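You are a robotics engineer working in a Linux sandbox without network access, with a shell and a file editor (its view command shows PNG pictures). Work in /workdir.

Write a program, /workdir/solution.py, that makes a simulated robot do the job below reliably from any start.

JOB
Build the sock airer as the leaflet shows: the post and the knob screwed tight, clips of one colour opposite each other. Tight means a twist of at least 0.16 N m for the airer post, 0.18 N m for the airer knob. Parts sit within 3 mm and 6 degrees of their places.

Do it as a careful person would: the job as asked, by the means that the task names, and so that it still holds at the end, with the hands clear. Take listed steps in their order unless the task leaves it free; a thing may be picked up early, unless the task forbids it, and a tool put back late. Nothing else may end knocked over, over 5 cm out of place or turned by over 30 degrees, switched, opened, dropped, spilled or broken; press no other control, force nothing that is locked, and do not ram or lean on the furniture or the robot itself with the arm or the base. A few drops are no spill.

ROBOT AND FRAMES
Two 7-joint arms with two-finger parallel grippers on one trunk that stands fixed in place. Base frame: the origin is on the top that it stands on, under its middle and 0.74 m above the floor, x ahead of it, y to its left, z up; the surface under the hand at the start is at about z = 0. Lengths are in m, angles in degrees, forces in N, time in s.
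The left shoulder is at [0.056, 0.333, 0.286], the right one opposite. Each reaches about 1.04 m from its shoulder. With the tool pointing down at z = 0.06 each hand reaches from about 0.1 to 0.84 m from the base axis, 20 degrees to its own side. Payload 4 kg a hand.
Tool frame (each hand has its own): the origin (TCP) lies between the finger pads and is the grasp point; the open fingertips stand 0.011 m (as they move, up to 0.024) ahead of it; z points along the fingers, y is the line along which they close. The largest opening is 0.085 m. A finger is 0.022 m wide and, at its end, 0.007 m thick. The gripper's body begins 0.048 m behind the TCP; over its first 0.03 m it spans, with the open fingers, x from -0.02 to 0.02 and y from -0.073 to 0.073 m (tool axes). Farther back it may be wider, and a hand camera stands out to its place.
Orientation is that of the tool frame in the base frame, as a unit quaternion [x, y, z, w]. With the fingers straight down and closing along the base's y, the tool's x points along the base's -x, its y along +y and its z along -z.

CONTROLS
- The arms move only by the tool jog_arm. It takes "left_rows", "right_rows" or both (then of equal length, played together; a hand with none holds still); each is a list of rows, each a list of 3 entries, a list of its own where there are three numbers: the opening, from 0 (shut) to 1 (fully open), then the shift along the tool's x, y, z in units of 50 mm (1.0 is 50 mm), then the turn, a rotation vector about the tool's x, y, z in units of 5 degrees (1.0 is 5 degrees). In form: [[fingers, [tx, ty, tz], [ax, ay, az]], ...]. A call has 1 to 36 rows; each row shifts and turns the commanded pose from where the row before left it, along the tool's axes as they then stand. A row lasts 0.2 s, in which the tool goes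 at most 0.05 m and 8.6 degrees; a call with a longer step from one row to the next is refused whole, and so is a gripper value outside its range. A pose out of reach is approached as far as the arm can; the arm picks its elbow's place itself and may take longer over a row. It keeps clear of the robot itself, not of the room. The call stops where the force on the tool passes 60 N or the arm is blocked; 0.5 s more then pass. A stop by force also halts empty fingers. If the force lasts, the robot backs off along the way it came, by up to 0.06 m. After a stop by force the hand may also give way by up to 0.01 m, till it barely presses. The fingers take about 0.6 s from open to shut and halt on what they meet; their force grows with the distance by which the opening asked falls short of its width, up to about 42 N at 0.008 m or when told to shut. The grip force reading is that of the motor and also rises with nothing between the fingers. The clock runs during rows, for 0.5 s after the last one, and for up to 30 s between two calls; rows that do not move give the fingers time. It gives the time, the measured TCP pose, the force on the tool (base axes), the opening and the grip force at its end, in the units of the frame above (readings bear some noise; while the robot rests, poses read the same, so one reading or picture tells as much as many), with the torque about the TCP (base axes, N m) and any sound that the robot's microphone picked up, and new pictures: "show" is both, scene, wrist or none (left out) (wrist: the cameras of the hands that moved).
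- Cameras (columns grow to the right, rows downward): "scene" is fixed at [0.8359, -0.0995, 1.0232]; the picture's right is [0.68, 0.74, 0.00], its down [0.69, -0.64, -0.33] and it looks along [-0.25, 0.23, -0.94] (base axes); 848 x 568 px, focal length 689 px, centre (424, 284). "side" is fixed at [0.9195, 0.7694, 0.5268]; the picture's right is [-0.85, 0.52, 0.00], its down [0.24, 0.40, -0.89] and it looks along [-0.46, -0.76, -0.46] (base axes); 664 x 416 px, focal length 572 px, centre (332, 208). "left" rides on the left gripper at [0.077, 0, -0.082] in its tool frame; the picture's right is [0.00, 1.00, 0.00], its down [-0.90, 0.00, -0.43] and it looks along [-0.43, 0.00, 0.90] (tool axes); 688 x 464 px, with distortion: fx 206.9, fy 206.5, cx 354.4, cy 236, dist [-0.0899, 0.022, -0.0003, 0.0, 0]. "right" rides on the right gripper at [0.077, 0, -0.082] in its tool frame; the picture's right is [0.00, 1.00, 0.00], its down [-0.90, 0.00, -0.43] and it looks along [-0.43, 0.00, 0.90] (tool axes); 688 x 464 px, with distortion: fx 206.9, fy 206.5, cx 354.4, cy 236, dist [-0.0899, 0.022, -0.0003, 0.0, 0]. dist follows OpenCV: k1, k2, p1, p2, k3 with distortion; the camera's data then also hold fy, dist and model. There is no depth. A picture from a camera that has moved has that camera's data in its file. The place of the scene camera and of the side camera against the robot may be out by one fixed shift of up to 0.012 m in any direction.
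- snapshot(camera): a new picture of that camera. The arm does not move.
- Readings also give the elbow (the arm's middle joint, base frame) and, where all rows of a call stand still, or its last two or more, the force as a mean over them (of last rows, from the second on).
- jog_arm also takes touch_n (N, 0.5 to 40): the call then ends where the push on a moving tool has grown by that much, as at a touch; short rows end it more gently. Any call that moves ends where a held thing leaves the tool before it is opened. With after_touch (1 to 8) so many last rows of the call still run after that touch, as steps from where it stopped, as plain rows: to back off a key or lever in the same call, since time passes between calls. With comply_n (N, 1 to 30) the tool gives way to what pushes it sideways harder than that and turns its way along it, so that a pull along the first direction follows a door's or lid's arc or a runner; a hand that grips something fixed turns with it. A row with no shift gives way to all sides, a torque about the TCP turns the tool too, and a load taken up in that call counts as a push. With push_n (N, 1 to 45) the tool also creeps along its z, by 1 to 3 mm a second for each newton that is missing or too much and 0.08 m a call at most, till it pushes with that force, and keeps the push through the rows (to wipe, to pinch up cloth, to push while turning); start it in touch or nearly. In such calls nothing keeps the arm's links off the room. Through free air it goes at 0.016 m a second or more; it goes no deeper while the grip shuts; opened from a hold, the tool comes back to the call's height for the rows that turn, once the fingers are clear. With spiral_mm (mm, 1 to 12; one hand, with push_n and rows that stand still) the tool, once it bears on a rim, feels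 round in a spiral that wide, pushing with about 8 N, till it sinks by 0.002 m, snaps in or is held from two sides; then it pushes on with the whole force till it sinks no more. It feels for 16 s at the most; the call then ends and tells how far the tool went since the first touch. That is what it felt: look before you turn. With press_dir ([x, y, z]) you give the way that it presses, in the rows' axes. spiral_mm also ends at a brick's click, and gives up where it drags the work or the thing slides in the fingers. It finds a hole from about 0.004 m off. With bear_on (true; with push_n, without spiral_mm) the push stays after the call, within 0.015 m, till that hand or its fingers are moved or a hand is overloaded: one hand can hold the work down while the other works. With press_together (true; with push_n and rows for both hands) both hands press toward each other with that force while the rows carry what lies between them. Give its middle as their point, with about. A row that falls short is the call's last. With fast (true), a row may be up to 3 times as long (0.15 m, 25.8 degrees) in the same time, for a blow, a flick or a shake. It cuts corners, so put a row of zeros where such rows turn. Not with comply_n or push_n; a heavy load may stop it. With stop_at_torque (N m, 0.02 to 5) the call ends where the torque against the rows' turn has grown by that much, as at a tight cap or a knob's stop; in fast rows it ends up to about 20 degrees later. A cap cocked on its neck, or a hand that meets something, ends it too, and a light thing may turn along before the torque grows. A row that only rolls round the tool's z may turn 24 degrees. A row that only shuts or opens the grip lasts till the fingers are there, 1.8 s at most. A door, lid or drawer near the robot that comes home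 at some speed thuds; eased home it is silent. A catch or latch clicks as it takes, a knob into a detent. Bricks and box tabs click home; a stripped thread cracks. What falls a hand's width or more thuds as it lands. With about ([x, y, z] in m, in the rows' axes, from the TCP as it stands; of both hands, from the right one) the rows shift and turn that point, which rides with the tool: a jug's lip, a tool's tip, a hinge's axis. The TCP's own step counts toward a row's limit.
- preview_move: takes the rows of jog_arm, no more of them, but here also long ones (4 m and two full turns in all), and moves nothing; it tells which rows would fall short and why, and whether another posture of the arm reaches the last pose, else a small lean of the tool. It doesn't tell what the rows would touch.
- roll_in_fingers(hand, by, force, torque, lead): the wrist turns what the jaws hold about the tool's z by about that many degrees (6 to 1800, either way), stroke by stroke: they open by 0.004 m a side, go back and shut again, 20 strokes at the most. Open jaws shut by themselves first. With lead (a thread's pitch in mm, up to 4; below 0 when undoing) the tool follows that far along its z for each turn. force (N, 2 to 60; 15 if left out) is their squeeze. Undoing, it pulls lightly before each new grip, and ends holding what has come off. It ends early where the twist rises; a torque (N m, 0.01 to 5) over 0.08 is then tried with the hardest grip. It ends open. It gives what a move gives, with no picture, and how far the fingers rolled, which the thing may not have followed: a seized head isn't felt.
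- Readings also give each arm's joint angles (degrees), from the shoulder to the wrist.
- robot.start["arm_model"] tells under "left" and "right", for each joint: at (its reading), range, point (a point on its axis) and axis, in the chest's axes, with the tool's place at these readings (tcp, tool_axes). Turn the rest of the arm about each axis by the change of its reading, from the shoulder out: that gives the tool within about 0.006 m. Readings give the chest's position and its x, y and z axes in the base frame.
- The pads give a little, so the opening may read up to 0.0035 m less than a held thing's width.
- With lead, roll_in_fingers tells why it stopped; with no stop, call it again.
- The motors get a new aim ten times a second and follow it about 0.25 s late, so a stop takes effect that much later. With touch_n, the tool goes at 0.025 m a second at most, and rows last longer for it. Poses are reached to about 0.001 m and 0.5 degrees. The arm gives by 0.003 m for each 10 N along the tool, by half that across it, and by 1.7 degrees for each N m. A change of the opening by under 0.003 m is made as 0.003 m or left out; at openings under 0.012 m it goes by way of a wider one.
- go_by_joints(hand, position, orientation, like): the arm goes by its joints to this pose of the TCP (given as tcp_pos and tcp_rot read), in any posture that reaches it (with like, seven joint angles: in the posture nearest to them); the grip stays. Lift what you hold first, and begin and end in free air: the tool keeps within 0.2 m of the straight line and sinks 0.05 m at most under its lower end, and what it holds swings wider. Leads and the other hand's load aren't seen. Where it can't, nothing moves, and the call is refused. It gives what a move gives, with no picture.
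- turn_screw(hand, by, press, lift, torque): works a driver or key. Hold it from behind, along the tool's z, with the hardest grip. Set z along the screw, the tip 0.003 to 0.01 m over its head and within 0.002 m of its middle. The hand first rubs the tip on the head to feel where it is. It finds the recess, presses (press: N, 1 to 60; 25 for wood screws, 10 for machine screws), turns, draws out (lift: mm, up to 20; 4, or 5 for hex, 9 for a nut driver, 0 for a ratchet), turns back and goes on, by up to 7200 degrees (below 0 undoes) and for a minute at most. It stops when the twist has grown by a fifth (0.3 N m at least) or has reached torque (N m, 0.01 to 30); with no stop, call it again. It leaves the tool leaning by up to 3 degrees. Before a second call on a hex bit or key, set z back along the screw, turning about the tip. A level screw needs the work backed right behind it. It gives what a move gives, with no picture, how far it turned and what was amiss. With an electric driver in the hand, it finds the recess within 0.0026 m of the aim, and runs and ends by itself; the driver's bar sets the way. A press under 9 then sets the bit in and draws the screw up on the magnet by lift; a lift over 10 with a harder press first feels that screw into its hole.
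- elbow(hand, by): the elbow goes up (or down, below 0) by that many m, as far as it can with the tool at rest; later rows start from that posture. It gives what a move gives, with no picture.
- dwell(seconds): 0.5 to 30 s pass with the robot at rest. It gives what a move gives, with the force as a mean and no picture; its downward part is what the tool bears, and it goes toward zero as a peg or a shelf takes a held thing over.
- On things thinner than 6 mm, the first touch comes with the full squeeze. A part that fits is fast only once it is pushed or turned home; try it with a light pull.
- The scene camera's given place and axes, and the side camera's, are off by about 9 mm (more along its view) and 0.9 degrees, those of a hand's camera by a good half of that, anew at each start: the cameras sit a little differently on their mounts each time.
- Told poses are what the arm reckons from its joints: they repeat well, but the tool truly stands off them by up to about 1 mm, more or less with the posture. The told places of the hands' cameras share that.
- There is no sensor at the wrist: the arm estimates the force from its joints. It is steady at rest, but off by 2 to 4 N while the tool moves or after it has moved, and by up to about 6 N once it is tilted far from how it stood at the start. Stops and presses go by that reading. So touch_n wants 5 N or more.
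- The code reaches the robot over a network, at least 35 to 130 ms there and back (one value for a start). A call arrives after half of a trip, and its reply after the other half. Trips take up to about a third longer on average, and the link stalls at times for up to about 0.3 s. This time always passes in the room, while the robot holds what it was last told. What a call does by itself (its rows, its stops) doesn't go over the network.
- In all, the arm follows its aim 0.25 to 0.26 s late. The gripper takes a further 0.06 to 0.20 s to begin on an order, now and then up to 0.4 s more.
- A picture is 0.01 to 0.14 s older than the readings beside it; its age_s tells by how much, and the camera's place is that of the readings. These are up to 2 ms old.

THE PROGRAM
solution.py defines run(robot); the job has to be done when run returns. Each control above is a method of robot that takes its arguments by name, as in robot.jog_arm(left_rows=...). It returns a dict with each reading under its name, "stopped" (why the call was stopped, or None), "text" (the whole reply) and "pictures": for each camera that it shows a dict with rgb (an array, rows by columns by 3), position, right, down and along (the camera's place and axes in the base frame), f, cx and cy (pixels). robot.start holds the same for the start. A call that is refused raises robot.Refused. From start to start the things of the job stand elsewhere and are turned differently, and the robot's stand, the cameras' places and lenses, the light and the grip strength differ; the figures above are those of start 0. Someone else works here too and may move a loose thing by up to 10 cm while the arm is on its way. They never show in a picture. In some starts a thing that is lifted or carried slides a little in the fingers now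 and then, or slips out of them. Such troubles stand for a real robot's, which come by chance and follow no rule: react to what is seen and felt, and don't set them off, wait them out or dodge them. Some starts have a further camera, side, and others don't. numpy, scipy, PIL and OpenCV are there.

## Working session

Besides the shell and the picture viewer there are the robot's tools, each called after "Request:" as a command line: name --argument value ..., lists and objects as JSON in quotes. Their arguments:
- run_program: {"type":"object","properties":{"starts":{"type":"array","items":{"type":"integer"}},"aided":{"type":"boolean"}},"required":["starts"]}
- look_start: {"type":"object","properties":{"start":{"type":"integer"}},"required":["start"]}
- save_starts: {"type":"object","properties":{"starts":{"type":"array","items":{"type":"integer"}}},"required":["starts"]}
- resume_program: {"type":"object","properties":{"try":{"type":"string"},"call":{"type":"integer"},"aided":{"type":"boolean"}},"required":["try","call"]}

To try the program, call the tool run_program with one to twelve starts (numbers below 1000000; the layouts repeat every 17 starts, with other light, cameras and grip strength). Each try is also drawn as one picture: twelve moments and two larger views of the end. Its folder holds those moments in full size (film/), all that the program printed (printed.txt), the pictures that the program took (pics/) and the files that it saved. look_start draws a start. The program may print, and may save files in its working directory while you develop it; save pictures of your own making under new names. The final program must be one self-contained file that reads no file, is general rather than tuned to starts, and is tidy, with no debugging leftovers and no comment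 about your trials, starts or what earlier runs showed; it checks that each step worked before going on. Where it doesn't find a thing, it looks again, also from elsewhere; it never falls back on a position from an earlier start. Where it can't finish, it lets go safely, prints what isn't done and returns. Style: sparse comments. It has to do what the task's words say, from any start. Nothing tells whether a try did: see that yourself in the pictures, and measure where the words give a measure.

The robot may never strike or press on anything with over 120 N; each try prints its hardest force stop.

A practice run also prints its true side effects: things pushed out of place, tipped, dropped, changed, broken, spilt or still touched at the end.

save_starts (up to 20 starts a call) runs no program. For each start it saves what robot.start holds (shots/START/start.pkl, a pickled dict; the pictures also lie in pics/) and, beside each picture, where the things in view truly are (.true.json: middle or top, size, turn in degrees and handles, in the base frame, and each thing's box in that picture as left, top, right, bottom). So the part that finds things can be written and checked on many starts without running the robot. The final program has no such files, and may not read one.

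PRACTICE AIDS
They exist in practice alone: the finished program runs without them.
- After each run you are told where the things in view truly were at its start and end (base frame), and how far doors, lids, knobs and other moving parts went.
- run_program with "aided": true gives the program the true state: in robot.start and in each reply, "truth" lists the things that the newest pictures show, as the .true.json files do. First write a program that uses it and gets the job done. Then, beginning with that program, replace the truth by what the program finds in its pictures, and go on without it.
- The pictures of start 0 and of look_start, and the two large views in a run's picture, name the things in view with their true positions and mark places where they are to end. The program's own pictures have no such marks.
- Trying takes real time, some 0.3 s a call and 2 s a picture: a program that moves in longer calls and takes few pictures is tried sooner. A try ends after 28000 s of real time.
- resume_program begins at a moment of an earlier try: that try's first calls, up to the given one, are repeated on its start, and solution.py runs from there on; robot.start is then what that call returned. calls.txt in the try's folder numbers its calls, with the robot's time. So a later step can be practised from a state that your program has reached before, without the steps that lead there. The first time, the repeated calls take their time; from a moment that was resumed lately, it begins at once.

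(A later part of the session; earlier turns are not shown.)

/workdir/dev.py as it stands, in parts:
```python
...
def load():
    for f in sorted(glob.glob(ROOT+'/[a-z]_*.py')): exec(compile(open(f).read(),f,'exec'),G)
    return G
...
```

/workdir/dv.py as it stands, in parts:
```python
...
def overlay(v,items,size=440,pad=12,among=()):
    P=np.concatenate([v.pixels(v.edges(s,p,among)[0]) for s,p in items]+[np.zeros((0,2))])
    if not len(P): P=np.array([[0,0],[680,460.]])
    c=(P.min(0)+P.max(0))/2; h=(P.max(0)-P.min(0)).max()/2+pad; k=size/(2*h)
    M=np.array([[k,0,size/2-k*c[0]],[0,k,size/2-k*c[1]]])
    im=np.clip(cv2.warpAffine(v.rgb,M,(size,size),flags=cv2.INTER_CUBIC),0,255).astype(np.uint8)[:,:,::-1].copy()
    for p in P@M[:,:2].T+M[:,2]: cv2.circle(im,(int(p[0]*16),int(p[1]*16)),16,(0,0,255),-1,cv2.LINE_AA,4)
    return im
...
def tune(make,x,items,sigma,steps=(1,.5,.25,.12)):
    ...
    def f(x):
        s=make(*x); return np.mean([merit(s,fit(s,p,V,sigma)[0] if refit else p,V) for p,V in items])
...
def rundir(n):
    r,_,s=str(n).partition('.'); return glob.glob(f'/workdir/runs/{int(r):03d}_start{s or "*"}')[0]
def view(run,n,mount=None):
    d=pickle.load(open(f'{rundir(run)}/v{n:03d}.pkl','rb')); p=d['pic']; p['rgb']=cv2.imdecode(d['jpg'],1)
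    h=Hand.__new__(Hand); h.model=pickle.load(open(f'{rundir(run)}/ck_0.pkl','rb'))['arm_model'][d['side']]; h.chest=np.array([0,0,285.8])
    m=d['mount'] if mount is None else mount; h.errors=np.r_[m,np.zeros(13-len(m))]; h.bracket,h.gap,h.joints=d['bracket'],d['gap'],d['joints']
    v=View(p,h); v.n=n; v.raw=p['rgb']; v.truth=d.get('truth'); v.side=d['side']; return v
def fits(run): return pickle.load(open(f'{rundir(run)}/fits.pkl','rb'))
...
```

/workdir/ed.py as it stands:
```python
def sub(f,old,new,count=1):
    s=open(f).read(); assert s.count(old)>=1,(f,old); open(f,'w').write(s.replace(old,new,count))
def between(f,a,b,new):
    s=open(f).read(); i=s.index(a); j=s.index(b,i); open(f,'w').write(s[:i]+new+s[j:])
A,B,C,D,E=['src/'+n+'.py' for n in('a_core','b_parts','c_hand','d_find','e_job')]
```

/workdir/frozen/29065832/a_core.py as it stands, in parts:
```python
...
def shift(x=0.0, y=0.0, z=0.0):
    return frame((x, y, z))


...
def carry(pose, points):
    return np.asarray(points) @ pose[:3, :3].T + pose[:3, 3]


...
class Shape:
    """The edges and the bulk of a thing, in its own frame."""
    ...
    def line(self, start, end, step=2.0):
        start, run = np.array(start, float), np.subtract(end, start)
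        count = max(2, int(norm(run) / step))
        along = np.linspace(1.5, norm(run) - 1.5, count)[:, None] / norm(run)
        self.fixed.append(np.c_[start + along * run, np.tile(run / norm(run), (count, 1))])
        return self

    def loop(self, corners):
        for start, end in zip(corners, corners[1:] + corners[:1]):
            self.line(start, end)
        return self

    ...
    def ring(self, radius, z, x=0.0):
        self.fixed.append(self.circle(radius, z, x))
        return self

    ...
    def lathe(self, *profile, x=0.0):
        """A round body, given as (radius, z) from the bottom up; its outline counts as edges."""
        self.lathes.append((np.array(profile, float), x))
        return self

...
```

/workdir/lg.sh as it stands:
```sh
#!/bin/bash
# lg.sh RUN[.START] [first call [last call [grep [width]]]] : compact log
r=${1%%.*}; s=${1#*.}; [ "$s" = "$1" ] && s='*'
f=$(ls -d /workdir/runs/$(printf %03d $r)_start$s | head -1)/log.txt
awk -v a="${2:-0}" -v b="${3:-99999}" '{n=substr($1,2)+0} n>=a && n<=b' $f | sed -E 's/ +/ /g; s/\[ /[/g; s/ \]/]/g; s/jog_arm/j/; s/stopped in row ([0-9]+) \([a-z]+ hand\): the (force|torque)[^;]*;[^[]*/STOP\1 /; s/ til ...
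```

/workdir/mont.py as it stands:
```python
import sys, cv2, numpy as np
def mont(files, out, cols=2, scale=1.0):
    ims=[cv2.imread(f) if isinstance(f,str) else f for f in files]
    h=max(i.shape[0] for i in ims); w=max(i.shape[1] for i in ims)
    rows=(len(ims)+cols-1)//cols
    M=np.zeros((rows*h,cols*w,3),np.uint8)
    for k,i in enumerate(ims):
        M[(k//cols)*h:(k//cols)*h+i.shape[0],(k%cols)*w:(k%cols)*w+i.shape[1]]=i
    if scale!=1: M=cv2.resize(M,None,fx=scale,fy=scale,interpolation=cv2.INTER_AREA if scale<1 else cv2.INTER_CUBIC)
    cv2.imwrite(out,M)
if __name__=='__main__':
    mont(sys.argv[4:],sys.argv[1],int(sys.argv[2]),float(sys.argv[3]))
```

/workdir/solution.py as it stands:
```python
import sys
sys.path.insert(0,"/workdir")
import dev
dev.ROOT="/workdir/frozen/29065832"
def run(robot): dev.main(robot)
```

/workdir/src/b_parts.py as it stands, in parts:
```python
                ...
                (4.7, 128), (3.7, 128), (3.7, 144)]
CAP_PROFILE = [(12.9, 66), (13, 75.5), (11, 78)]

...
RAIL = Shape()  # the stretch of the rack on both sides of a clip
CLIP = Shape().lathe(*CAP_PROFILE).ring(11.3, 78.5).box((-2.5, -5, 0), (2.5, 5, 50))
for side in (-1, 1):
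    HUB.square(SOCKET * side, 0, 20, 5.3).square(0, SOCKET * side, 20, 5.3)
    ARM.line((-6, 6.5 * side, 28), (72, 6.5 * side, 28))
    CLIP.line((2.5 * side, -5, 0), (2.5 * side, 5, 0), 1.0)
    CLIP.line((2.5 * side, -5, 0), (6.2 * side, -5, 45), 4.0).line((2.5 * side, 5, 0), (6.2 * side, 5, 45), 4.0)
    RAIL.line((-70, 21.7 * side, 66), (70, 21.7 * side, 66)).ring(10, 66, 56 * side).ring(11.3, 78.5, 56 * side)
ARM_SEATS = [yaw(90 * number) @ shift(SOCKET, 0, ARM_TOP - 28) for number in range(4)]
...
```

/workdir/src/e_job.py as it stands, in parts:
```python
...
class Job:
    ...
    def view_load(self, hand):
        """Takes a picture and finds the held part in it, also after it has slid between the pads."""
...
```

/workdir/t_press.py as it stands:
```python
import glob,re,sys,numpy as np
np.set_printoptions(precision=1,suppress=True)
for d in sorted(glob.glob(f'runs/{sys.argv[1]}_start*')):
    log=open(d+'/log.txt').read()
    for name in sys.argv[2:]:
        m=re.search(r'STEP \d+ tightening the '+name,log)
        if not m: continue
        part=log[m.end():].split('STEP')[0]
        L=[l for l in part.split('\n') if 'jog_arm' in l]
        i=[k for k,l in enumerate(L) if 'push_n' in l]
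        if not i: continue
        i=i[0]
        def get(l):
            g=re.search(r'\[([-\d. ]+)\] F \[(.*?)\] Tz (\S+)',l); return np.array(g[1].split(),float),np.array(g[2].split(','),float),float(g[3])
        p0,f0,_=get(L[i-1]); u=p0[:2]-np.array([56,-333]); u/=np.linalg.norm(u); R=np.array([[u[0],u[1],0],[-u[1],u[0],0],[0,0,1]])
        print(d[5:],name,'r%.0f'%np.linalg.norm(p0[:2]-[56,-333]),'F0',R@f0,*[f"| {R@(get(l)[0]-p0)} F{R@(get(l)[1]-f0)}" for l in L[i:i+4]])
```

```bash
cd /workdir; cp solution_038.py solution.py; cp -r src src_v6; python3 verdict.py 40 | cut -c1-210; python3 t_press.py 040 knob post; ./lg.sh 40.123 556 602 . 170
```

```text
040_start115 ok step 20 1154s skews [1, 0, 0, 0] clips [-1, 1, -1, -1] off 0.7 2 | 0.30 0.07  ; 0.10 0.03 T ; 0.52 0.09  | []
040_start116 ok step 20 1162s skews [0, 0, 0, -1] clips [1, -2, -1, 1] off 0.6 2 | 0.36 0.13  ; -0.03 0.06 T ; 0.48 0.14 T | ['9:an arm is nowhere to be seen']
040_start117 ok step 20 1120s skews [0, -2, -1, -1] clips [0, -1, -2, 0] off 1.5 2 | 0.31 -0.06  ; 0.65 -0.06  | ['1:the part has left the right hand']
040_start118 ok step 20 1177s skews [0, 0, -1, 0] clips [-1, -2, 0, 0] off 0.9 2 | 0.35 -0.01  ; 0.61 0.02  | ['8:spiral']
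040_start119 ok step 20 1105s skews [0, -1, 0, 0] clips [0, 0, -1, 0] off 1.1 2 | -0.21 -0.05 T ; 0.57 0.01  | []
040_start120 ok step 20 1196s skews [0, 0, -2, -1] clips [1, -2, -2, 0] off 1.7 2 | 0.23 0.07  ; -0.07 0.00 T ; 0.40 0.19 T | ['8:spiral', '11:spiral']
040_start121 ok step 20 1101s skews [1, 0, 0, 0] clips [1, -2, -2, 0] off 0.9 2 | 0.34 0.11  ; 0.03 0.08 T ; 0.71 0.16 T | []
040_start122 ok step 20 1119s skews [0, 0, -1, 0] clips [2, -1, 0, 1] off 1.6 2 | 0.38 0.05  ; 0.55 0.09  | ['1:spiral', '11:spiral']
040_start123 FAIL step 19 1292s skews [0, 0, 0, 0] clips [-47, 0, -2, 1] off 33.4 2 | 0.22 0.07  ; -0.07 0.09 T ; 0.43 0.11 T | ['8:spiral', '19:the part has left the left hand', '19:the left hand was stopped: 
040_start126 ok step 20 1127s skews [1, 0, 0, 0] clips [0, -2, 3, 1] off 1.3 2 | 0.06 0.12 T ; 0.59 -0.08  | ['17:the part does not go in']
040_start127 ok step 20 1158s skews [0, 0, 0, 0] clips [1, -1, 0, 1] off 0.9 2 | 0.55 0.05  ; 0.69 0.08  | ['8:spiral']
040_start128 ok step 20 1149s skews [0, 0, 0, 0] clips [0, -1, -1, 1] off 1.4 2 | -0.16 0.07 T ; 0.49 0.00  | []
040_start115 knob r528 F0 [2.9 1.5 0.5] | [-0.2 -0.1 -0.1] F[-1.9 -0.4 19.5] | [-0.1 -0.  -0.1] F[-2.4 -0.3 19.6] | [-0.2 -0.4 -1.3] F[-1.5 -0.6 17.8] | [ -2.1   0.2 -11. ] F[-2.1 -0.3  4.6]
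040_start115 post r530 F0 [ 0.4 -0.  -0.5] | [-0.3 -0.8 -6. ] F[-3.8  0.2 21.7] | [-0.5 -1.1 -5.9] F[-3.6 -0.7 20.2] | [-0.1 -1.4 -5.9] F[-1.3 -0.   0.3] | [-0.1 -1.4 -5.7] F[-1.1  0.   0.1]
040_start116 knob r469 F0 [ 0.6 -1.3 -0.5] | [0.1 0.2 0. ] F[-3.7 -0.2 22.3] | [ 0.1  0.2 -0.1] F[-3.8 -0.2 22.2] | [ 0.8  0.2 -3.2] F[-2.5  0.7  1.4] | [ 0.7  0.1 -3.1] F[-1.9  1.2  1.3]
040_start116 post r471 F0 [-0.8 -2.5 -0.5] | [-0.8  0.4 -6.2] F[-2.1  0.2 22. ] | [-0.9  0.2 -6.1] F[-3.1 -0.3 21.2] | [-0.7  0.1 -6.1] F[ 0.1  1.6 -0.6] | [-0.7  0.2 -5.9] F[ 0.2  1.8 -0.2]
040_start117 knob r593 F0 [-4.7  0.6  1.6] | [-0.3  0.  -0.1] F[-1.  -0.2 20. ] | [-0.3  0.  -0.1] F[-1.2 -0.3 20.2] | [-0.8  0.6 -1.7] F[-2.2  1.2 17.1] | [ -0.9  -0.4 -13.7] F[ 3.8  0.3 -1.2]
040_start118 knob r591 F0 [-1.2 -0.3  2.5] | [-0.1 -0.  -0.1] F[-1.4 -1.  17.5] | [-0.2 -0.1 -0.1] F[-2.4 -1.3 19.1] | [-1.2  0.7 -0.7] F[-2.2 -1.2 17.4] | [ -0.9   0.  -11.8] F[ 1.8 -2.5  2.8]
040_start119 knob r591 F0 [-4.9 -0.4 -0.8] | [-0.4 -0.  -0.2] F[-1.3 -0.3 22.3] | [-0.4 -0.  -0.2] F[-1.1 -0.2 22.1] | [-0.7  0.5 -3.1] F[-1.4  0.6 20. ] | [ -0.5  -0.1 -14.1] F[ 3.8 -0.5  4.1]
040_start120 knob r503 F0 [ 2.2 -0.9 -1.2] | [ 0.1 -0.1 -0.1] F[-3.3  0.6 21.7] | [ 0.1 -0.1 -0.1] F[-3.4  0.6 21.8] | [-0.4  0.2 -4.4] F[-0.9  0.3  1.4] | [-0.3  0.2 -4.3] F[-1.8  1.1  0.9]
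040_start120 post r503 F0 [ 1.8 -0.3  0.2] | [-0.1 -0.3 -7. ] F[-2.8  1.3 19.7] | [-0.2 -0.2 -7. ] F[-3.   1.3 20.3] | [-0.3 -0.3 -7. ] F[-0.4 -1.3 -1.3] | [-0.3 -0.3 -6.8] F[-0.8 -0.9 -0.7]
040_start121 knob r515 F0 [-2.6 -0.1  1.7] | [-0.1 -0.  -0.1] F[-1.5 -0.8 19.7] | [-0.2  0.  -0.1] F[-1.7 -0.7 19.5] | [-0.3 -0.2 -0.4] F[-0.5 -0.9  0.4] | [-0.3 -0.2 -0.4] F[ 1.2 -0.3 -0.6]
040_start121 post r517 F0 [ 0.1 -0.5  0.4] | [ 0.3  0.  -5.3] F[-2.4 -0.1 20.1] | [ 0.3 -0.4 -5.3] F[-2.5  0.2 20. ] | [ 0.3 -0.4 -5.2] F[-0.9  0.   0.5] | [ 0.3 -0.3 -5. ] F[-1.  -0.3  0.1]
040_start122 knob r522 F0 [-1.4  1.9  1.6] | [-0.1  0.1  0. ] F[-4.3  0.4 20.1] | [-0.1 -0.   0. ] F[-4.1  0.4 19.7] | [ 0.1 -0.7 -2.1] F[ 2.3 -1.8 17.7] | [ -2.3  -1.1 -12.7] F[ 4.  -2.1  2.6]
040_start123 knob r584 F0 [-0.4  0.3  1.1] | [-0.2  0.1 -0.1] F[-0.9 -0.3 19.1] | [ 0.1  0.1 -0.1] F[-2.5 -0.4 20.7] | [ 0.  -0.1 -0.5] F[-0.5  0.2 -1.5] | [ 0.  -0.1 -0.5] F[-0.5  0.2 -1.7]
040_start123 post r586 F0 [-0.9  0.2 -1.8] | [ 0.9 -0.8 -6.1] F[-1.3 -0.7 22.9] | [ 0.8 -1.6 -5.9] F[-1.6 -1.2 22.1] | [ 1.  -1.6 -5.8] F[ 0.7 -0.1  2.1] | [ 1.  -1.7 -5.6] F[ 0.6 -0.7  1.8]
040_start126 knob r555 F0 [-1.8 -2.4  4.1] | [-0.2 -0.1 -0.1] F[-0.5  0.4 17.3] | [-0.2 -0.1 -0.1] F[-0.7  0.3 17.5] | [ 0.9 -1.  -0.6] F[ 0.1  0.3 14.2] | [ -1.5  -0.7 -12.1] F[ 1.6 -0.5 -4. ]
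040_start127 knob r534 F0 [-2.8  2.2  1. ] | [-0.1 -0.   0.2] F[-1.7 -1.1 19.5] | [-0.2 -0.1  0.2] F[-2.  -1.1 19.5] | [-0.1 -0.  -1.8] F[-2.8 -1.3 19.5] | [ -0.3  -1.2 -12. ] F[ 3.8 -1.5  1.5]
040_start128 knob r548 F0 [ 2.3 -0.8  0.1] | [0.  0.2 0. ] F[-1.8  0.3 19.7] | [0.  0.2 0. ] F[-1.8  0.4 19.6] | [-0.6  0.1 -0.2] F[-2.8  0.4 18.1] | [ -2.2   0.  -12.7] F[-2.6 -0.2  0.8]
[556 t1034 p105] j l 4 [609.4 433. 143.7] F [1.0, -1.0, 0.8] Tz 0.14 w 39.50 q [-26 46 -30 75 23 66 84] 
[558 t1035 p106] fit CAP [106] 1.00 [609.65 372.13 8.08] hd 0.00 d [0.65 1.13 0.08 0. 0. 0.]
[558 t1035 p106] fit RAIL [106] 0.44 [609.71 372.13 8.08] hd 2.00 d [0.06 -0. 0. 0. 0. 2.]
[559 t1036 p106] j l 2 [609.5 433.2 143.9] F [0.9, -0.9, 0.6] Tz 0.13 w 36.50 q [-26 46 -30 75 23 66 84] 
[560 t1038 p106] j l 6 [608.8 371.8 143.7] F [2.8, 0.1, -0.2] Tz -0.07 w 36.50 q [-16 43 -21 77 16 63 43] 
[561 t1039 p106] j l 2 [608.4 372.3 126.7] F [1.9, -1.2, -2.1] Tz -0.05 w 36.50 q [-16 44 -21 78 17 61 43] 
[563 t1040 p107] fit CLIP [107] 0.68 [609.79 372.16 7.88] hd -88.00 d [-0.03 0.14 -0.2 0. 0. 0.]
[564 t1043 p107] j l 10 {'touch_n': 7} [609.4 373.2 98.4] F [2.0, -1.5, 0.0] Tz 0.05 w 36.50 q [-16 46 -20 80 17 57 42] 
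[565 t1044 p107] j l 2 [609.3 372.9 98.3] F [2.3, -1.5, 0.3] Tz 0.00 w 25.50 q [-15 46 -20 80 17 57 42] 
[566 t1046 p107] j l 5 [608.9 373.3 123.6] F [1.1, 0.1, -0.6] Tz 0.11 w 25.50 q [-16 44 -20 79 16 60 43] 
[567 t1047 p107] j l 6 [609.3 373.2 178.4] F [0.9, -2.2, -1.9] Tz -0.13 w 25.50 q [-16 41 -21 74 15 68 44] 
[568 t1049 p107] j l 5 [609. 373. 307.7] F [1.7, 0.0, -0.7] Tz 0.07 w 25.50 q [-15 36 -22 58 13 88 47] 
[569 t1051 p107] j l 13 [524.3 80.7 308.1] F [1.0, -0.6, -0.7] Tz 0.03 w 0.00 q [16 33 -24 64 13 86 6] stopped in row 9 (left hand): the held thing left the tool; the com
[569 t1051 p107] NOTE TROUBLE the part has left the left hand
[571 t1053 p107] j l 2 [524.2 80.5 308.] F [0.4, -0.4, -0.2] Tz -0.13 w 12.00 q [16 33 -24 64 13 86 6] 
[573 t1056 p107] j l 4 [497.3 28.9 308.3] F [0.7, 0.7, 0.7] Tz -0.21 w 12.00 q [20 34 -27 63 15 86 15] 
[574 t1057 p107] j l 3 [498. 29.2 263.5] F [1.0, -2.0, -0.9] Tz -0.10 w 12.00 q [20 35 -27 70 15 79 14] 
[576 t1058 p108] fit CROSS [108] 0.66 [527.05 10.96 0.12] hd 11.80 d [0.49 -0.58 0.12 0. 0. -0.06]
[576 t1058 p108] fit CROSS [108] 0.66 [527.05 10.96 0.12] hd 11.80 d [0.49 -0.58 0.12 0. 0. -0.06]
[576 t1058 p108] fit CROSS [108] 0.66 [527.05 10.96 0.12] hd 11.80 d [0.49 -0.58 0.12 0. 0. -0.06]
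[576 t1058 p108] fit CROSS [108] 0.66 [527.05 10.96 0.12] hd 11.80 d [0.49 -0.58 0.12 0. 0. -0.06]
[576 t1058 p108] fit CLIP [108] 0.43 [547.7 -89.15 81.51] tilt 1.80 hd -78.29 d [-0.78 -0.02 -0.51 -0.13 -1.8 -0.01]
[576 t1058 p108] NOTE sits -0.51 1.80 0.00
[577 t1061 p108] j l 3 [456.3 0.7 263.1] F [2.6, -0.1, -1.0] Tz 0.03 w 12.00 q [22 33 -31 74 17 77 22] 
[579 t1062 p109] fit CROSS [109] 0.72 [526.91 10.8 -0.01] hd 11.78 d [-0.17 -0.13 -0.01 0. 0. -0.02]
[579 t1062 p109] fit CROSS [109] 0.72 [526.91 10.8 -0.01] hd 11.78 d [-0.17 -0.13 -0.01 0. 0. -0.02]
[579 t1062 p109] fit CROSS [109] 0.72 [526.91 10.8 -0.01] hd 11.78 d [-0.17 -0.13 -0.01 0. 0. -0.02]
[579 t1062 p109] fit CROSS [109] 0.72 [526.91 10.8 -0.01] hd 11.78 d [-0.17 -0.13 -0.01 0. 0. -0.02]
[579 t1062 p109] fit CLIP [109] 0.48 [546.78 -89.78 78.41] tilt 0.58 hd -78.21 d [-0.47 -0.85 -3.61 0.48 -0.32 0.09]
[579 t1062 p109] NOTE sits -3.61 0.58 0.00
[580 t1066 p109] j l 10 [476.2 335. 262.8] F [0.9, -0.8, -1.3] Tz 0.10 w 12.00 q [-16 19 -20 94 7 69 40] 
[581 t1067 p109] j l 2 [476.2 334.8 234.5] F [0.3, -2.1, 0.3] Tz -0.03 w 12.00 q [-15 20 -20 97 7 64 39] 
[584 t1072 p110] j l 11 [419.3 361.1 234.7] F [0.7, -0.1, -0.6] Tz -0.15 w 12.00 q [-8 12 -4 107 1 61 -31] 
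[587 t1077 p111] j l 13 [439. 253.9 234.8] F [0.2, -0.9, -2.7] Tz -0.20 w 12.00 q [-9 17 -26 102 9 63 43] 
[590 t1081 p112] j l 6 [575.2 347.9 233.7] F [1.2, 0.0, -1.3] Tz -0.16 w 12.00 q [-19 35 -29 77 16 73 85] 
[593 t1087 p113] j l 12 [560.8 -67.8 233.2] F [0.7, -0.1, -1.5] Tz -0.07 w 12.00 q [28 54 -35 40 28 92 90] 
[594 t1088 p113] j l 2 [564. -66.6 235.8] F [0.2, -0.8, -0.4] Tz -0.14 w 12.00 q [28 55 -35 39 28 92 90] 
[597 t1094 p114] j l 23 [490. 90.8 236.] F [2.4, 1.0, -2.3] Tz -0.03 w 12.00 q [29 28 0 83 0 69 -67] 
[600 t1100 p115] j l 17 [548.4 -5.6 235.9] F [2.2, 1.9, -0.5] Tz 0.05 w 12.00 q [23 45 -28 56 19 82 45] 
[601 t1101 p115] j l 4 [549.3 -6.1 201.6] F [2.4, -1.3, -0.4] Tz -0.22 w 12.00 q [23 46 -27 61 20 77 44] STOP4 
[601 t1101 p115] NOTE TROUBLE the left hand was stopped: STOP4 
```

```bash
cd /workdir; ./lg.sh 40.116 268 330 'STEP|fit ARM|NOTE' 150; ./lg.sh 40.126 494 515 'STEP|fit|NOTE|touch' 170
```

```text
[271 t486 p54] fit ARM [54] 0.78 [532.44 -123.24 194.86] tilt 0.15 hd 177.68 d [0.23 0.47 -0.61 0. 0.08 0.08]
[271 t486 p54] fit ARM [54] 0.79 [532.41 -123.25 194.71] tilt 0.19 hd 177.68 d [0.26 0.49 -0.76 0.01 0.01 0.07]
[271 t486 p54] fit ARM [54] 0.79 [532.41 -123.25 194.72] tilt 0.19 hd 177.68 d [0.26 0.49 -0.75 0.01 0.01 0.07]
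[276 t494 p55] fit ARM [55] 0.91 [456.14 -118.34 143.26] tilt 0.43 hd 177.36 d [0.02 -0.31 0.04 -0.08 -0.05 0.13]
[276 t494 p55] NOTE off [-0.47 -1.39 0.26 -0.43 0.05 -1.1]
[279 t496 p56] fit ARM [56] 0.88 [455.96 -119.93 143.22] tilt 0.27 hd 178.20 d [-0.07 -0.06 0.12 -0.09 0.14 0.]
[279 t496 p56] NOTE off [-0.24 0.24 0.22 -0.27 0.01 -0.01]
[284 t508 p57] fit ARM [57] 0.90 [455.67 -120.12 119.45] tilt 0.38 hd 178.17 d [0.04 -0.04 0. -0.05 -0.06 -0.02]
[284 t508 p57] NOTE depth -0.56 [-0.07 -0.16] 0.38
[290 t515 p58] fit ARM [58] 0.80 [455.42 -119.83 117.92] tilt 1.26 hd 178.12 d [0.01 -0.24 -2.08 -0.05 1.26 -0.09]
[290 t515 p58] NOTE sits -2.08 1.26 0.80
[290 t515 p58] STEP 9 setting arm 4
[307 t540 p63] fit ARM [63] 0.10 [430.36 -364.23 56.] hd 92.05 d [-1.73 -1.36 0. 0. 0. 2.05]
[307 t540 p63] fit ARM [63] 0.15 [426.73 -272.14 56.01] hd -89.89 d [2.64 -2.27 0.01 0. 0. 0.11]
[307 t540 p63] fit ARM [63] 0.22 [569.42 -116.85 55.98] hd 10.35 d [-1.26 -5.11 -0.02 0. 0. -3.69]
[307 t540 p63] fit ARM [63] 0.26 [666.9 -89.7 56.05] hd -173.77 d [-6.89 2.42 0.05 0. 0. -7.81]
[310 t547 p64] fit ARM [64] 0.20 [334.96 -85.72 56.02] hd 93.54 d [4.39 2.6 0.02 0. 0. -1.9]
[310 t547 p64] fit ARM [64] 0.15 [326.65 3.86 56.01] hd -81.24 d [-1.36 -2.38 0.01 0. 0. 3.32]
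[310 t547 p64] fit ARM [64] 0.16 [510.36 -143.76 56.04] hd 95.68 d [-8.18 -3.12 0.04 0. 0. 7.27]
[310 t547 p64] fit ARM [64] 0.19 [509.06 -34.19 55.97] hd -89.53 d [-8.3 -1.23 -0.03 0. 0. 2.06]
[310 t547 p64] NOTE TROUBLE an arm is nowhere to be seen
[315 t553 p65] fit ARM [65] 0.95 [568.95 88.47 55.96] hd 96.27 d [-1.34 -4.91 -0.04 0. 0. 4.26]
[315 t553 p65] fit ARM [65] 0.46 [559.18 176.92 56.02] hd -83.73 d [5.6 -1.76 0.02 0. 0. 4.26]
[319 t558 p66] fit ARM [66] 0.96 [569.08 88.35 55.72] hd 96.22 d [-0.14 -0.11 -0.24 0. 0. -0.05]
[324 t562 p67] fit ARM [67] 0.93 [569.22 88.67 55.27] hd 96.22 d [0.3 -0.18 -0.45 0. 0. 0.]
[494 t913 p97] fit CLIP [97] 0.74 [407.61 153.96 217.7] tilt 0.46 hd 97.03 d [-0.14 -0.08 0.16 -0.02 0.28 0.04]
[494 t913 p97] fit CLIP [97] 0.66 [405.57 154.12 215.14] tilt 0.86 hd 96.97 d [0.28 1.94 -2.4 0.65 0.54 -0.03]
[494 t913 p97] fit CLIP [97] 0.66 [405.57 154.12 215.14] tilt 0.86 hd 96.97 d [0.28 1.94 -2.4 0.65 0.54 -0.03]
[494 t913 p97] fit CROSS [97] 0.96 [487.32 15.51 -0.39] hd 7.25 d [-0.12 0.3 -0.39 0. 0. -0.03]
[497 t920 p97] j l 10 {'touch_n': 6} [475.7 117.9 242.5] F [-2.4, -0.7, 1.3] Tz 0.16 w 25.50 q [8 28 -29 86 14 70 -12] 
[499 t921 p98] fit CLIP [98] 0.64 [475.86 118.06 151.46] tilt 0.21 hd 97.11 d [-0.51 -1.11 -1.12 -0.16 -0.17 0.03]
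[499 t921 p98] fit CLIP [98] 0.67 [475.75 118.16 150.96] tilt 0.11 hd 97.13 d [-0.4 -1.01 -1.62 -0.23 -0.07 0.05]
[499 t921 p98] fit CLIP [98] 0.67 [475.75 118.16 150.96] tilt 0.11 hd 97.13 d [-0.4 -1.01 -1.62 -0.23 -0.07 0.05]
[499 t921 p98] fit CROSS [98] 0.95 [487.52 15.14 -0.4] hd 7.27 d [0.15 -0.39 -0.4 0. 0. 0.02]
[499 t921 p98] fit CROSS [97, 98] 0.94 [487.4 15.24 -0.66] hd 7.24 d [0.04 -0.28 -0.66 0. 0. -0.03]
[499 t921 p98] NOTE off [0.29 -0.93 -1.75 0.06 -0.2 0.13]
[500 t924 p98] j l 5 {'touch_n': 6} [474.9 117.3 242.4] F [-0.9, 0.9, 1.0] Tz 0.11 w 25.50 q [8 27 -29 87 14 69 -12] 
[501 t928 p98] j l 18 {'touch_n': 6} [474.5 118.3 235.6] F [-1.7, 0.0, 0.7] Tz 0.15 w 25.50 q [8 28 -29 88 14 68 -12] 
[502 t936 p98] j l 36 {'touch_n': 6} [474.2 117.4 192.9] F [-2.1, 0.4, 0.4] Tz 0.33 w 25.50 q [8 31 -30 92 16 62 -14] 
[503 t939 p98] j l 15 {'touch_n': 6} [475.3 117.6 175.] F [-1.3, 0.6, 2.2] Tz 0.18 w 25.50 q [8 32 -29 94 17 59 -15] 
[505 t940 p99] fit CLIP [99] 0.62 [476.09 117.21 83.6] tilt 0.45 hd 97.11 d [0.1 -0.27 -0.28 -0.15 0.07 -0.01]
[505 t940 p99] fit CLIP [99] 0.73 [470.97 118.12 78.56] tilt 1.19 hd 97.15 d [1.65 4.72 -5.3 1.27 0.27 0.03]
[505 t940 p99] fit CLIP [99] 0.73 [470.97 118.12 78.56] tilt 1.19 hd 97.15 d [1.65 4.72 -5.3 1.27 0.27 0.03]
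[505 t940 p99] NOTE depth -3.70 [-2.3 1.51] 1.19
[506 t945 p99] NOTE TROUBLE the part does not go in
[512 t951 p100] fit CLIP [100] 0.73 [406.88 153.22 217.73] tilt 0.20 hd 96.66 d [-0.4 0.31 0.07 0.24 0.34 -0.12]
[512 t951 p100] fit CLIP [100] 0.73 [407.28 152.94 218.54] tilt 0.60 hd 96.67 d [-0.72 -0.05 0.89 0.75 0.19 -0.11]
[512 t951 p100] fit CLIP [100] 0.73 [407.28 152.94 218.54] tilt 0.60 hd 96.67 d [-0.72 -0.05 0.89 0.75 0.19 -0.11]
[512 t951 p100] fit CROSS [100] 0.94 [487.06 15.46 -0.47] hd 7.49 d [-0.31 0.26 -0.47 0. 0. 0.22]
[515 t957 p100] j l 10 {'touch_n': 6} [476.5 116.2 249.4] F [-2.5, 0.3, 0.5] Tz 0.34 w 25.50 q [8 27 -30 86 16 70 -14] 
```

```bash
cd /workdir; python3 dv.py 40.116 -59 -60 -61 -62 -63 -65; cp view/a.png view/b.png; python3 - <<'E'
from dv import *
ims=[]
for run,n in(('40.126',97),('40.126',98),('40.126',99),('40.119',87),('40.119',95),('37.102',87)):
    F=[f for f in fits(run) if f[0]=='CLIP' and n in f[1]]
    if F: v=view(run,n); ims+= [overlay(v,[(CLIP,F[0][2])],440,8)]
mont(ims,'view/a.png',3)
E
```

```text
(no output)
```

View /workdir/view/b.png

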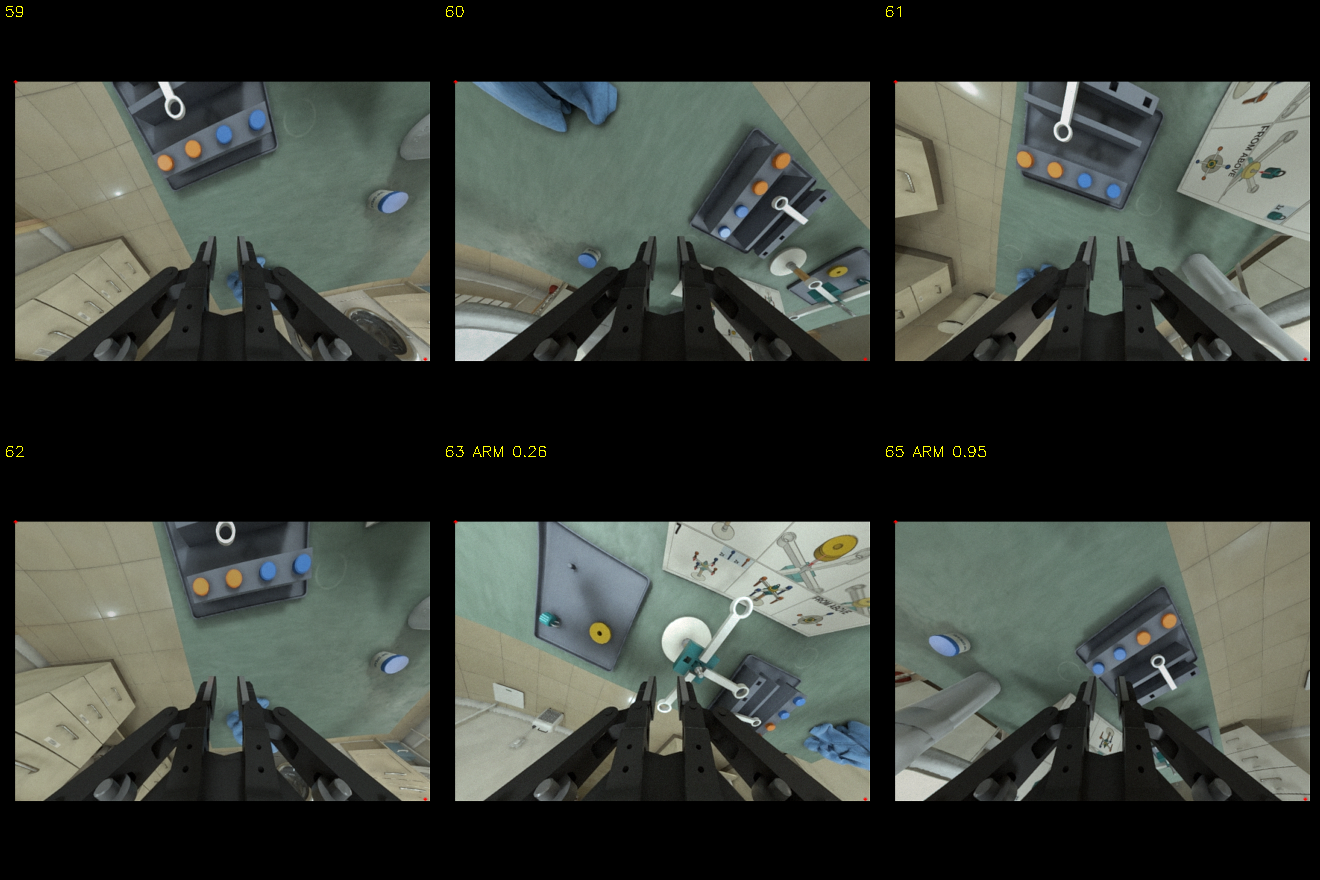

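View /workdir/view/a.png

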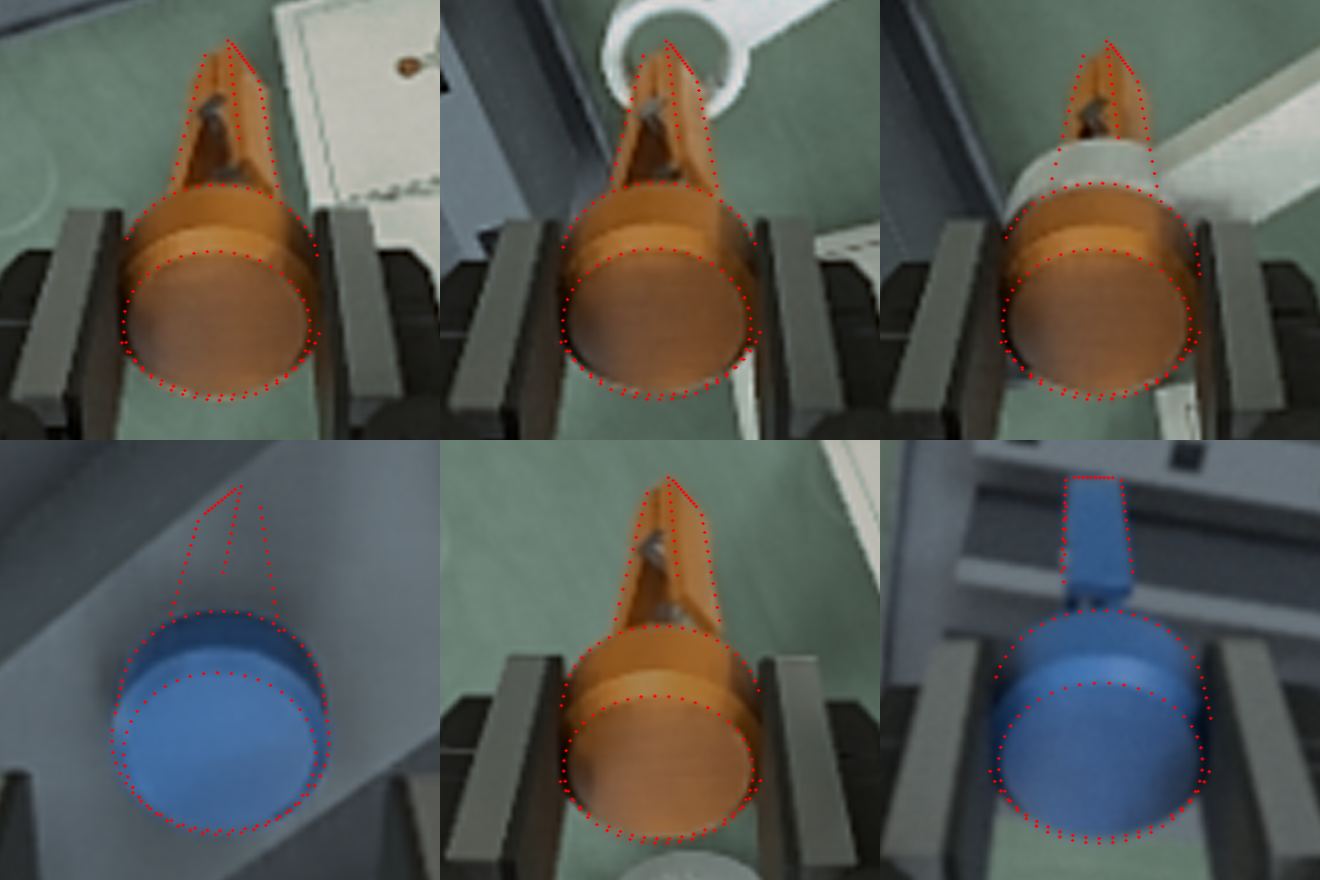

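```bash
cd /workdir; cat > t_clip.py <<'E'
from dv import *
def make(a,b,c,z0,r1,r2,zt,r3,zc):
    s=Shape().lathe((r1,66),(r1+.1,zc),(r2,78)).ring(r3,zt).box((-a,-b,z0),(a,b,50))
    s.loop([(a,b,z0),(-a,b,z0),(-a,-b,z0),(a,-b,z0)])
    for side in(-1,1): s.line((a*side,-b,z0),(c*side,-b,45),4.).line((a*side,b,z0),(c*side,b,45),4.)
    return s
items=[]
for run in ['40.%d'%k for k in(115,116,117,118,119,120,121,122,126,127,128)]+['37.102','37.107']:
    F=fits(run); caps=[vs[0] for n,vs,p,s,_ in F if n=='CAP']
    for c in caps[::1][:2]:
        f=[f for f in F if f[0]=='CLIP' and f[1]==[c+2]]
        if f: items.append((f[0][4],[view(run,c+2)]))
print(len(items)); pickle.dump([(p,) for p,_ in items],open('/tmp/x.pkl','wb'))
x0=[2.5,5,6.2,0,12.9,11,78.5,11.3,75.5]
sup=lambda S:np.array([fit(S,p,V,(.7,)*6,about=V[0].tool@shift(z=15))[1] for p,V in items])
print(sup(CLIP).mean(),sup(make(*x0)).mean())
x,_=tune(make,x0,items,(.5,.5,.3,.5,.5,1),(.5,.25))
print(sup(make(*x)).round(2))
E
time python3 t_clip.py
```

```text
26
0.7139290409524208 0.7093334749816922
0.5 [ 3.   5.   6.2  1.5 12.9 11.  78.5 10.8 75.5] 0.386
0.25 [ 3.25  4.75  6.45  1.75 12.9  11.   78.25 10.8  75.75] 0.42
[0.86 0.84 0.75 0.73 0.87 0.8  0.85 0.7  0.85 0.83 0.83 0.76 0.79 0.78 0.83 0.81 0.89 0.82 0.84 0.78 0.82 0.74 0.84 0.92 0.85 0.87]
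real	0m26.477s
user	0m24.879s
sys	0m0.653s
```

```bash
cd /workdir; python3 - <<'E'
from ed import *
sub(B,"CAP_PROFILE = [(12.9, 66), (13, 75.5), (11, 78)]","CAP_PROFILE = [(12.9, 66), (13, 75.7), (11, 78)]")
sub(B,"CLIP = Shape().lathe(*CAP_PROFILE).ring(11.3, 78.5).box((-2.5, -5, 0), (2.5, 5, 50))\n",
"CLIP = Shape().lathe(*CAP_PROFILE).ring(10.8, 78.2).box((-3.2, -4.8, 1.7), (3.2, 4.8, 50))\nCLIP.loop([(3.2, 4.8, 1.7), (-3.2, 4.8, 1.7), (-3.2, -4.8, 1.7), (3.2, -4.8, 1.7)])\n")
between(B,"    CLIP.line((2.5 * side, -5, 0), (2.5","    RAIL.line","    for y in (-4.8, 4.8):\n        CLIP.line((3.2 * side, y, 1.7), (6.4 * side, y, 45), 4.0)\n")
sub(B,"ring(11.3, 78.5, 56 * side)","ring(10.8, 78.2, 56 * side)")
E
cat > t_clip2.py <<'E'
from dv import *
import types
out=[]
for run in ['40.%d'%k for k in(115,116,117,118,119,120,121,122,123,126,127,128)]:
    F=fits(run); caps=[vs[0] for n,vs,p,s,_ in F if n=='CAP']; ck=pickle.load(open(rundir(run)+'/ck_16.pkl','rb'))['job']
    for c in caps:
        vs=sorted({f[1][0] for f in F if f[0]=='CLIP' and c+2<=f[1][0]<=c+4})
        if len(vs)<3: continue
        v=view(run,vs[0]); held0=inv(v.tool)@[f for f in F if f[0]=='CLIP' and f[1]==[vs[0]]][0][4]
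        h=types.SimpleNamespace(load=CLIP,held=held0); job=Job.__new__(Job); job.axis,job.heading=ck['axis'],ck['heading']; job.built=[(globals()[n],p) for n,p in ck['built']]
        D=[]
        for n in vs:
            h.snap=lambda:view(run,n); job.view_load(h); D.append(np.r_[carry(h.held,(0,0,70))-carry(held0,(0,0,70)),carry(h.held,(0,0,0))-carry(held0,(0,0,0))])
        out.append(np.abs(D).max(0))
        if out[-1].max()>2.2: print(run,c,np.array(D).round(1).tolist())
print(len(out),np.percentile(out,[50,90,100],axis=0))
E
python3 t_clip2.py
```

```text
40.116 101 [[0.2, -0.1, -0.2, 0.3, 0.1, -0.2], [1.5, -0.0, -2.5, 1.4, 0.0, -2.5], [1.6, -0.1, -2.4, 1.5, 0.1, -2.4]]
40.118 95 [[0.1, -0.0, 3.3, -0.6, 0.1, 3.3], [0.2, 0.1, 3.2, -0.4, 0.3, 3.2], [0.2, 0.1, 3.2, -0.2, 0.5, 3.2]]
47 [[0.5  0.14 0.6  0.4  0.38 0.6 ]
 [1.06 0.28 1.35 0.78 0.72 1.33]
 [1.58 0.49 3.27 1.49 0.97 3.27]]
```

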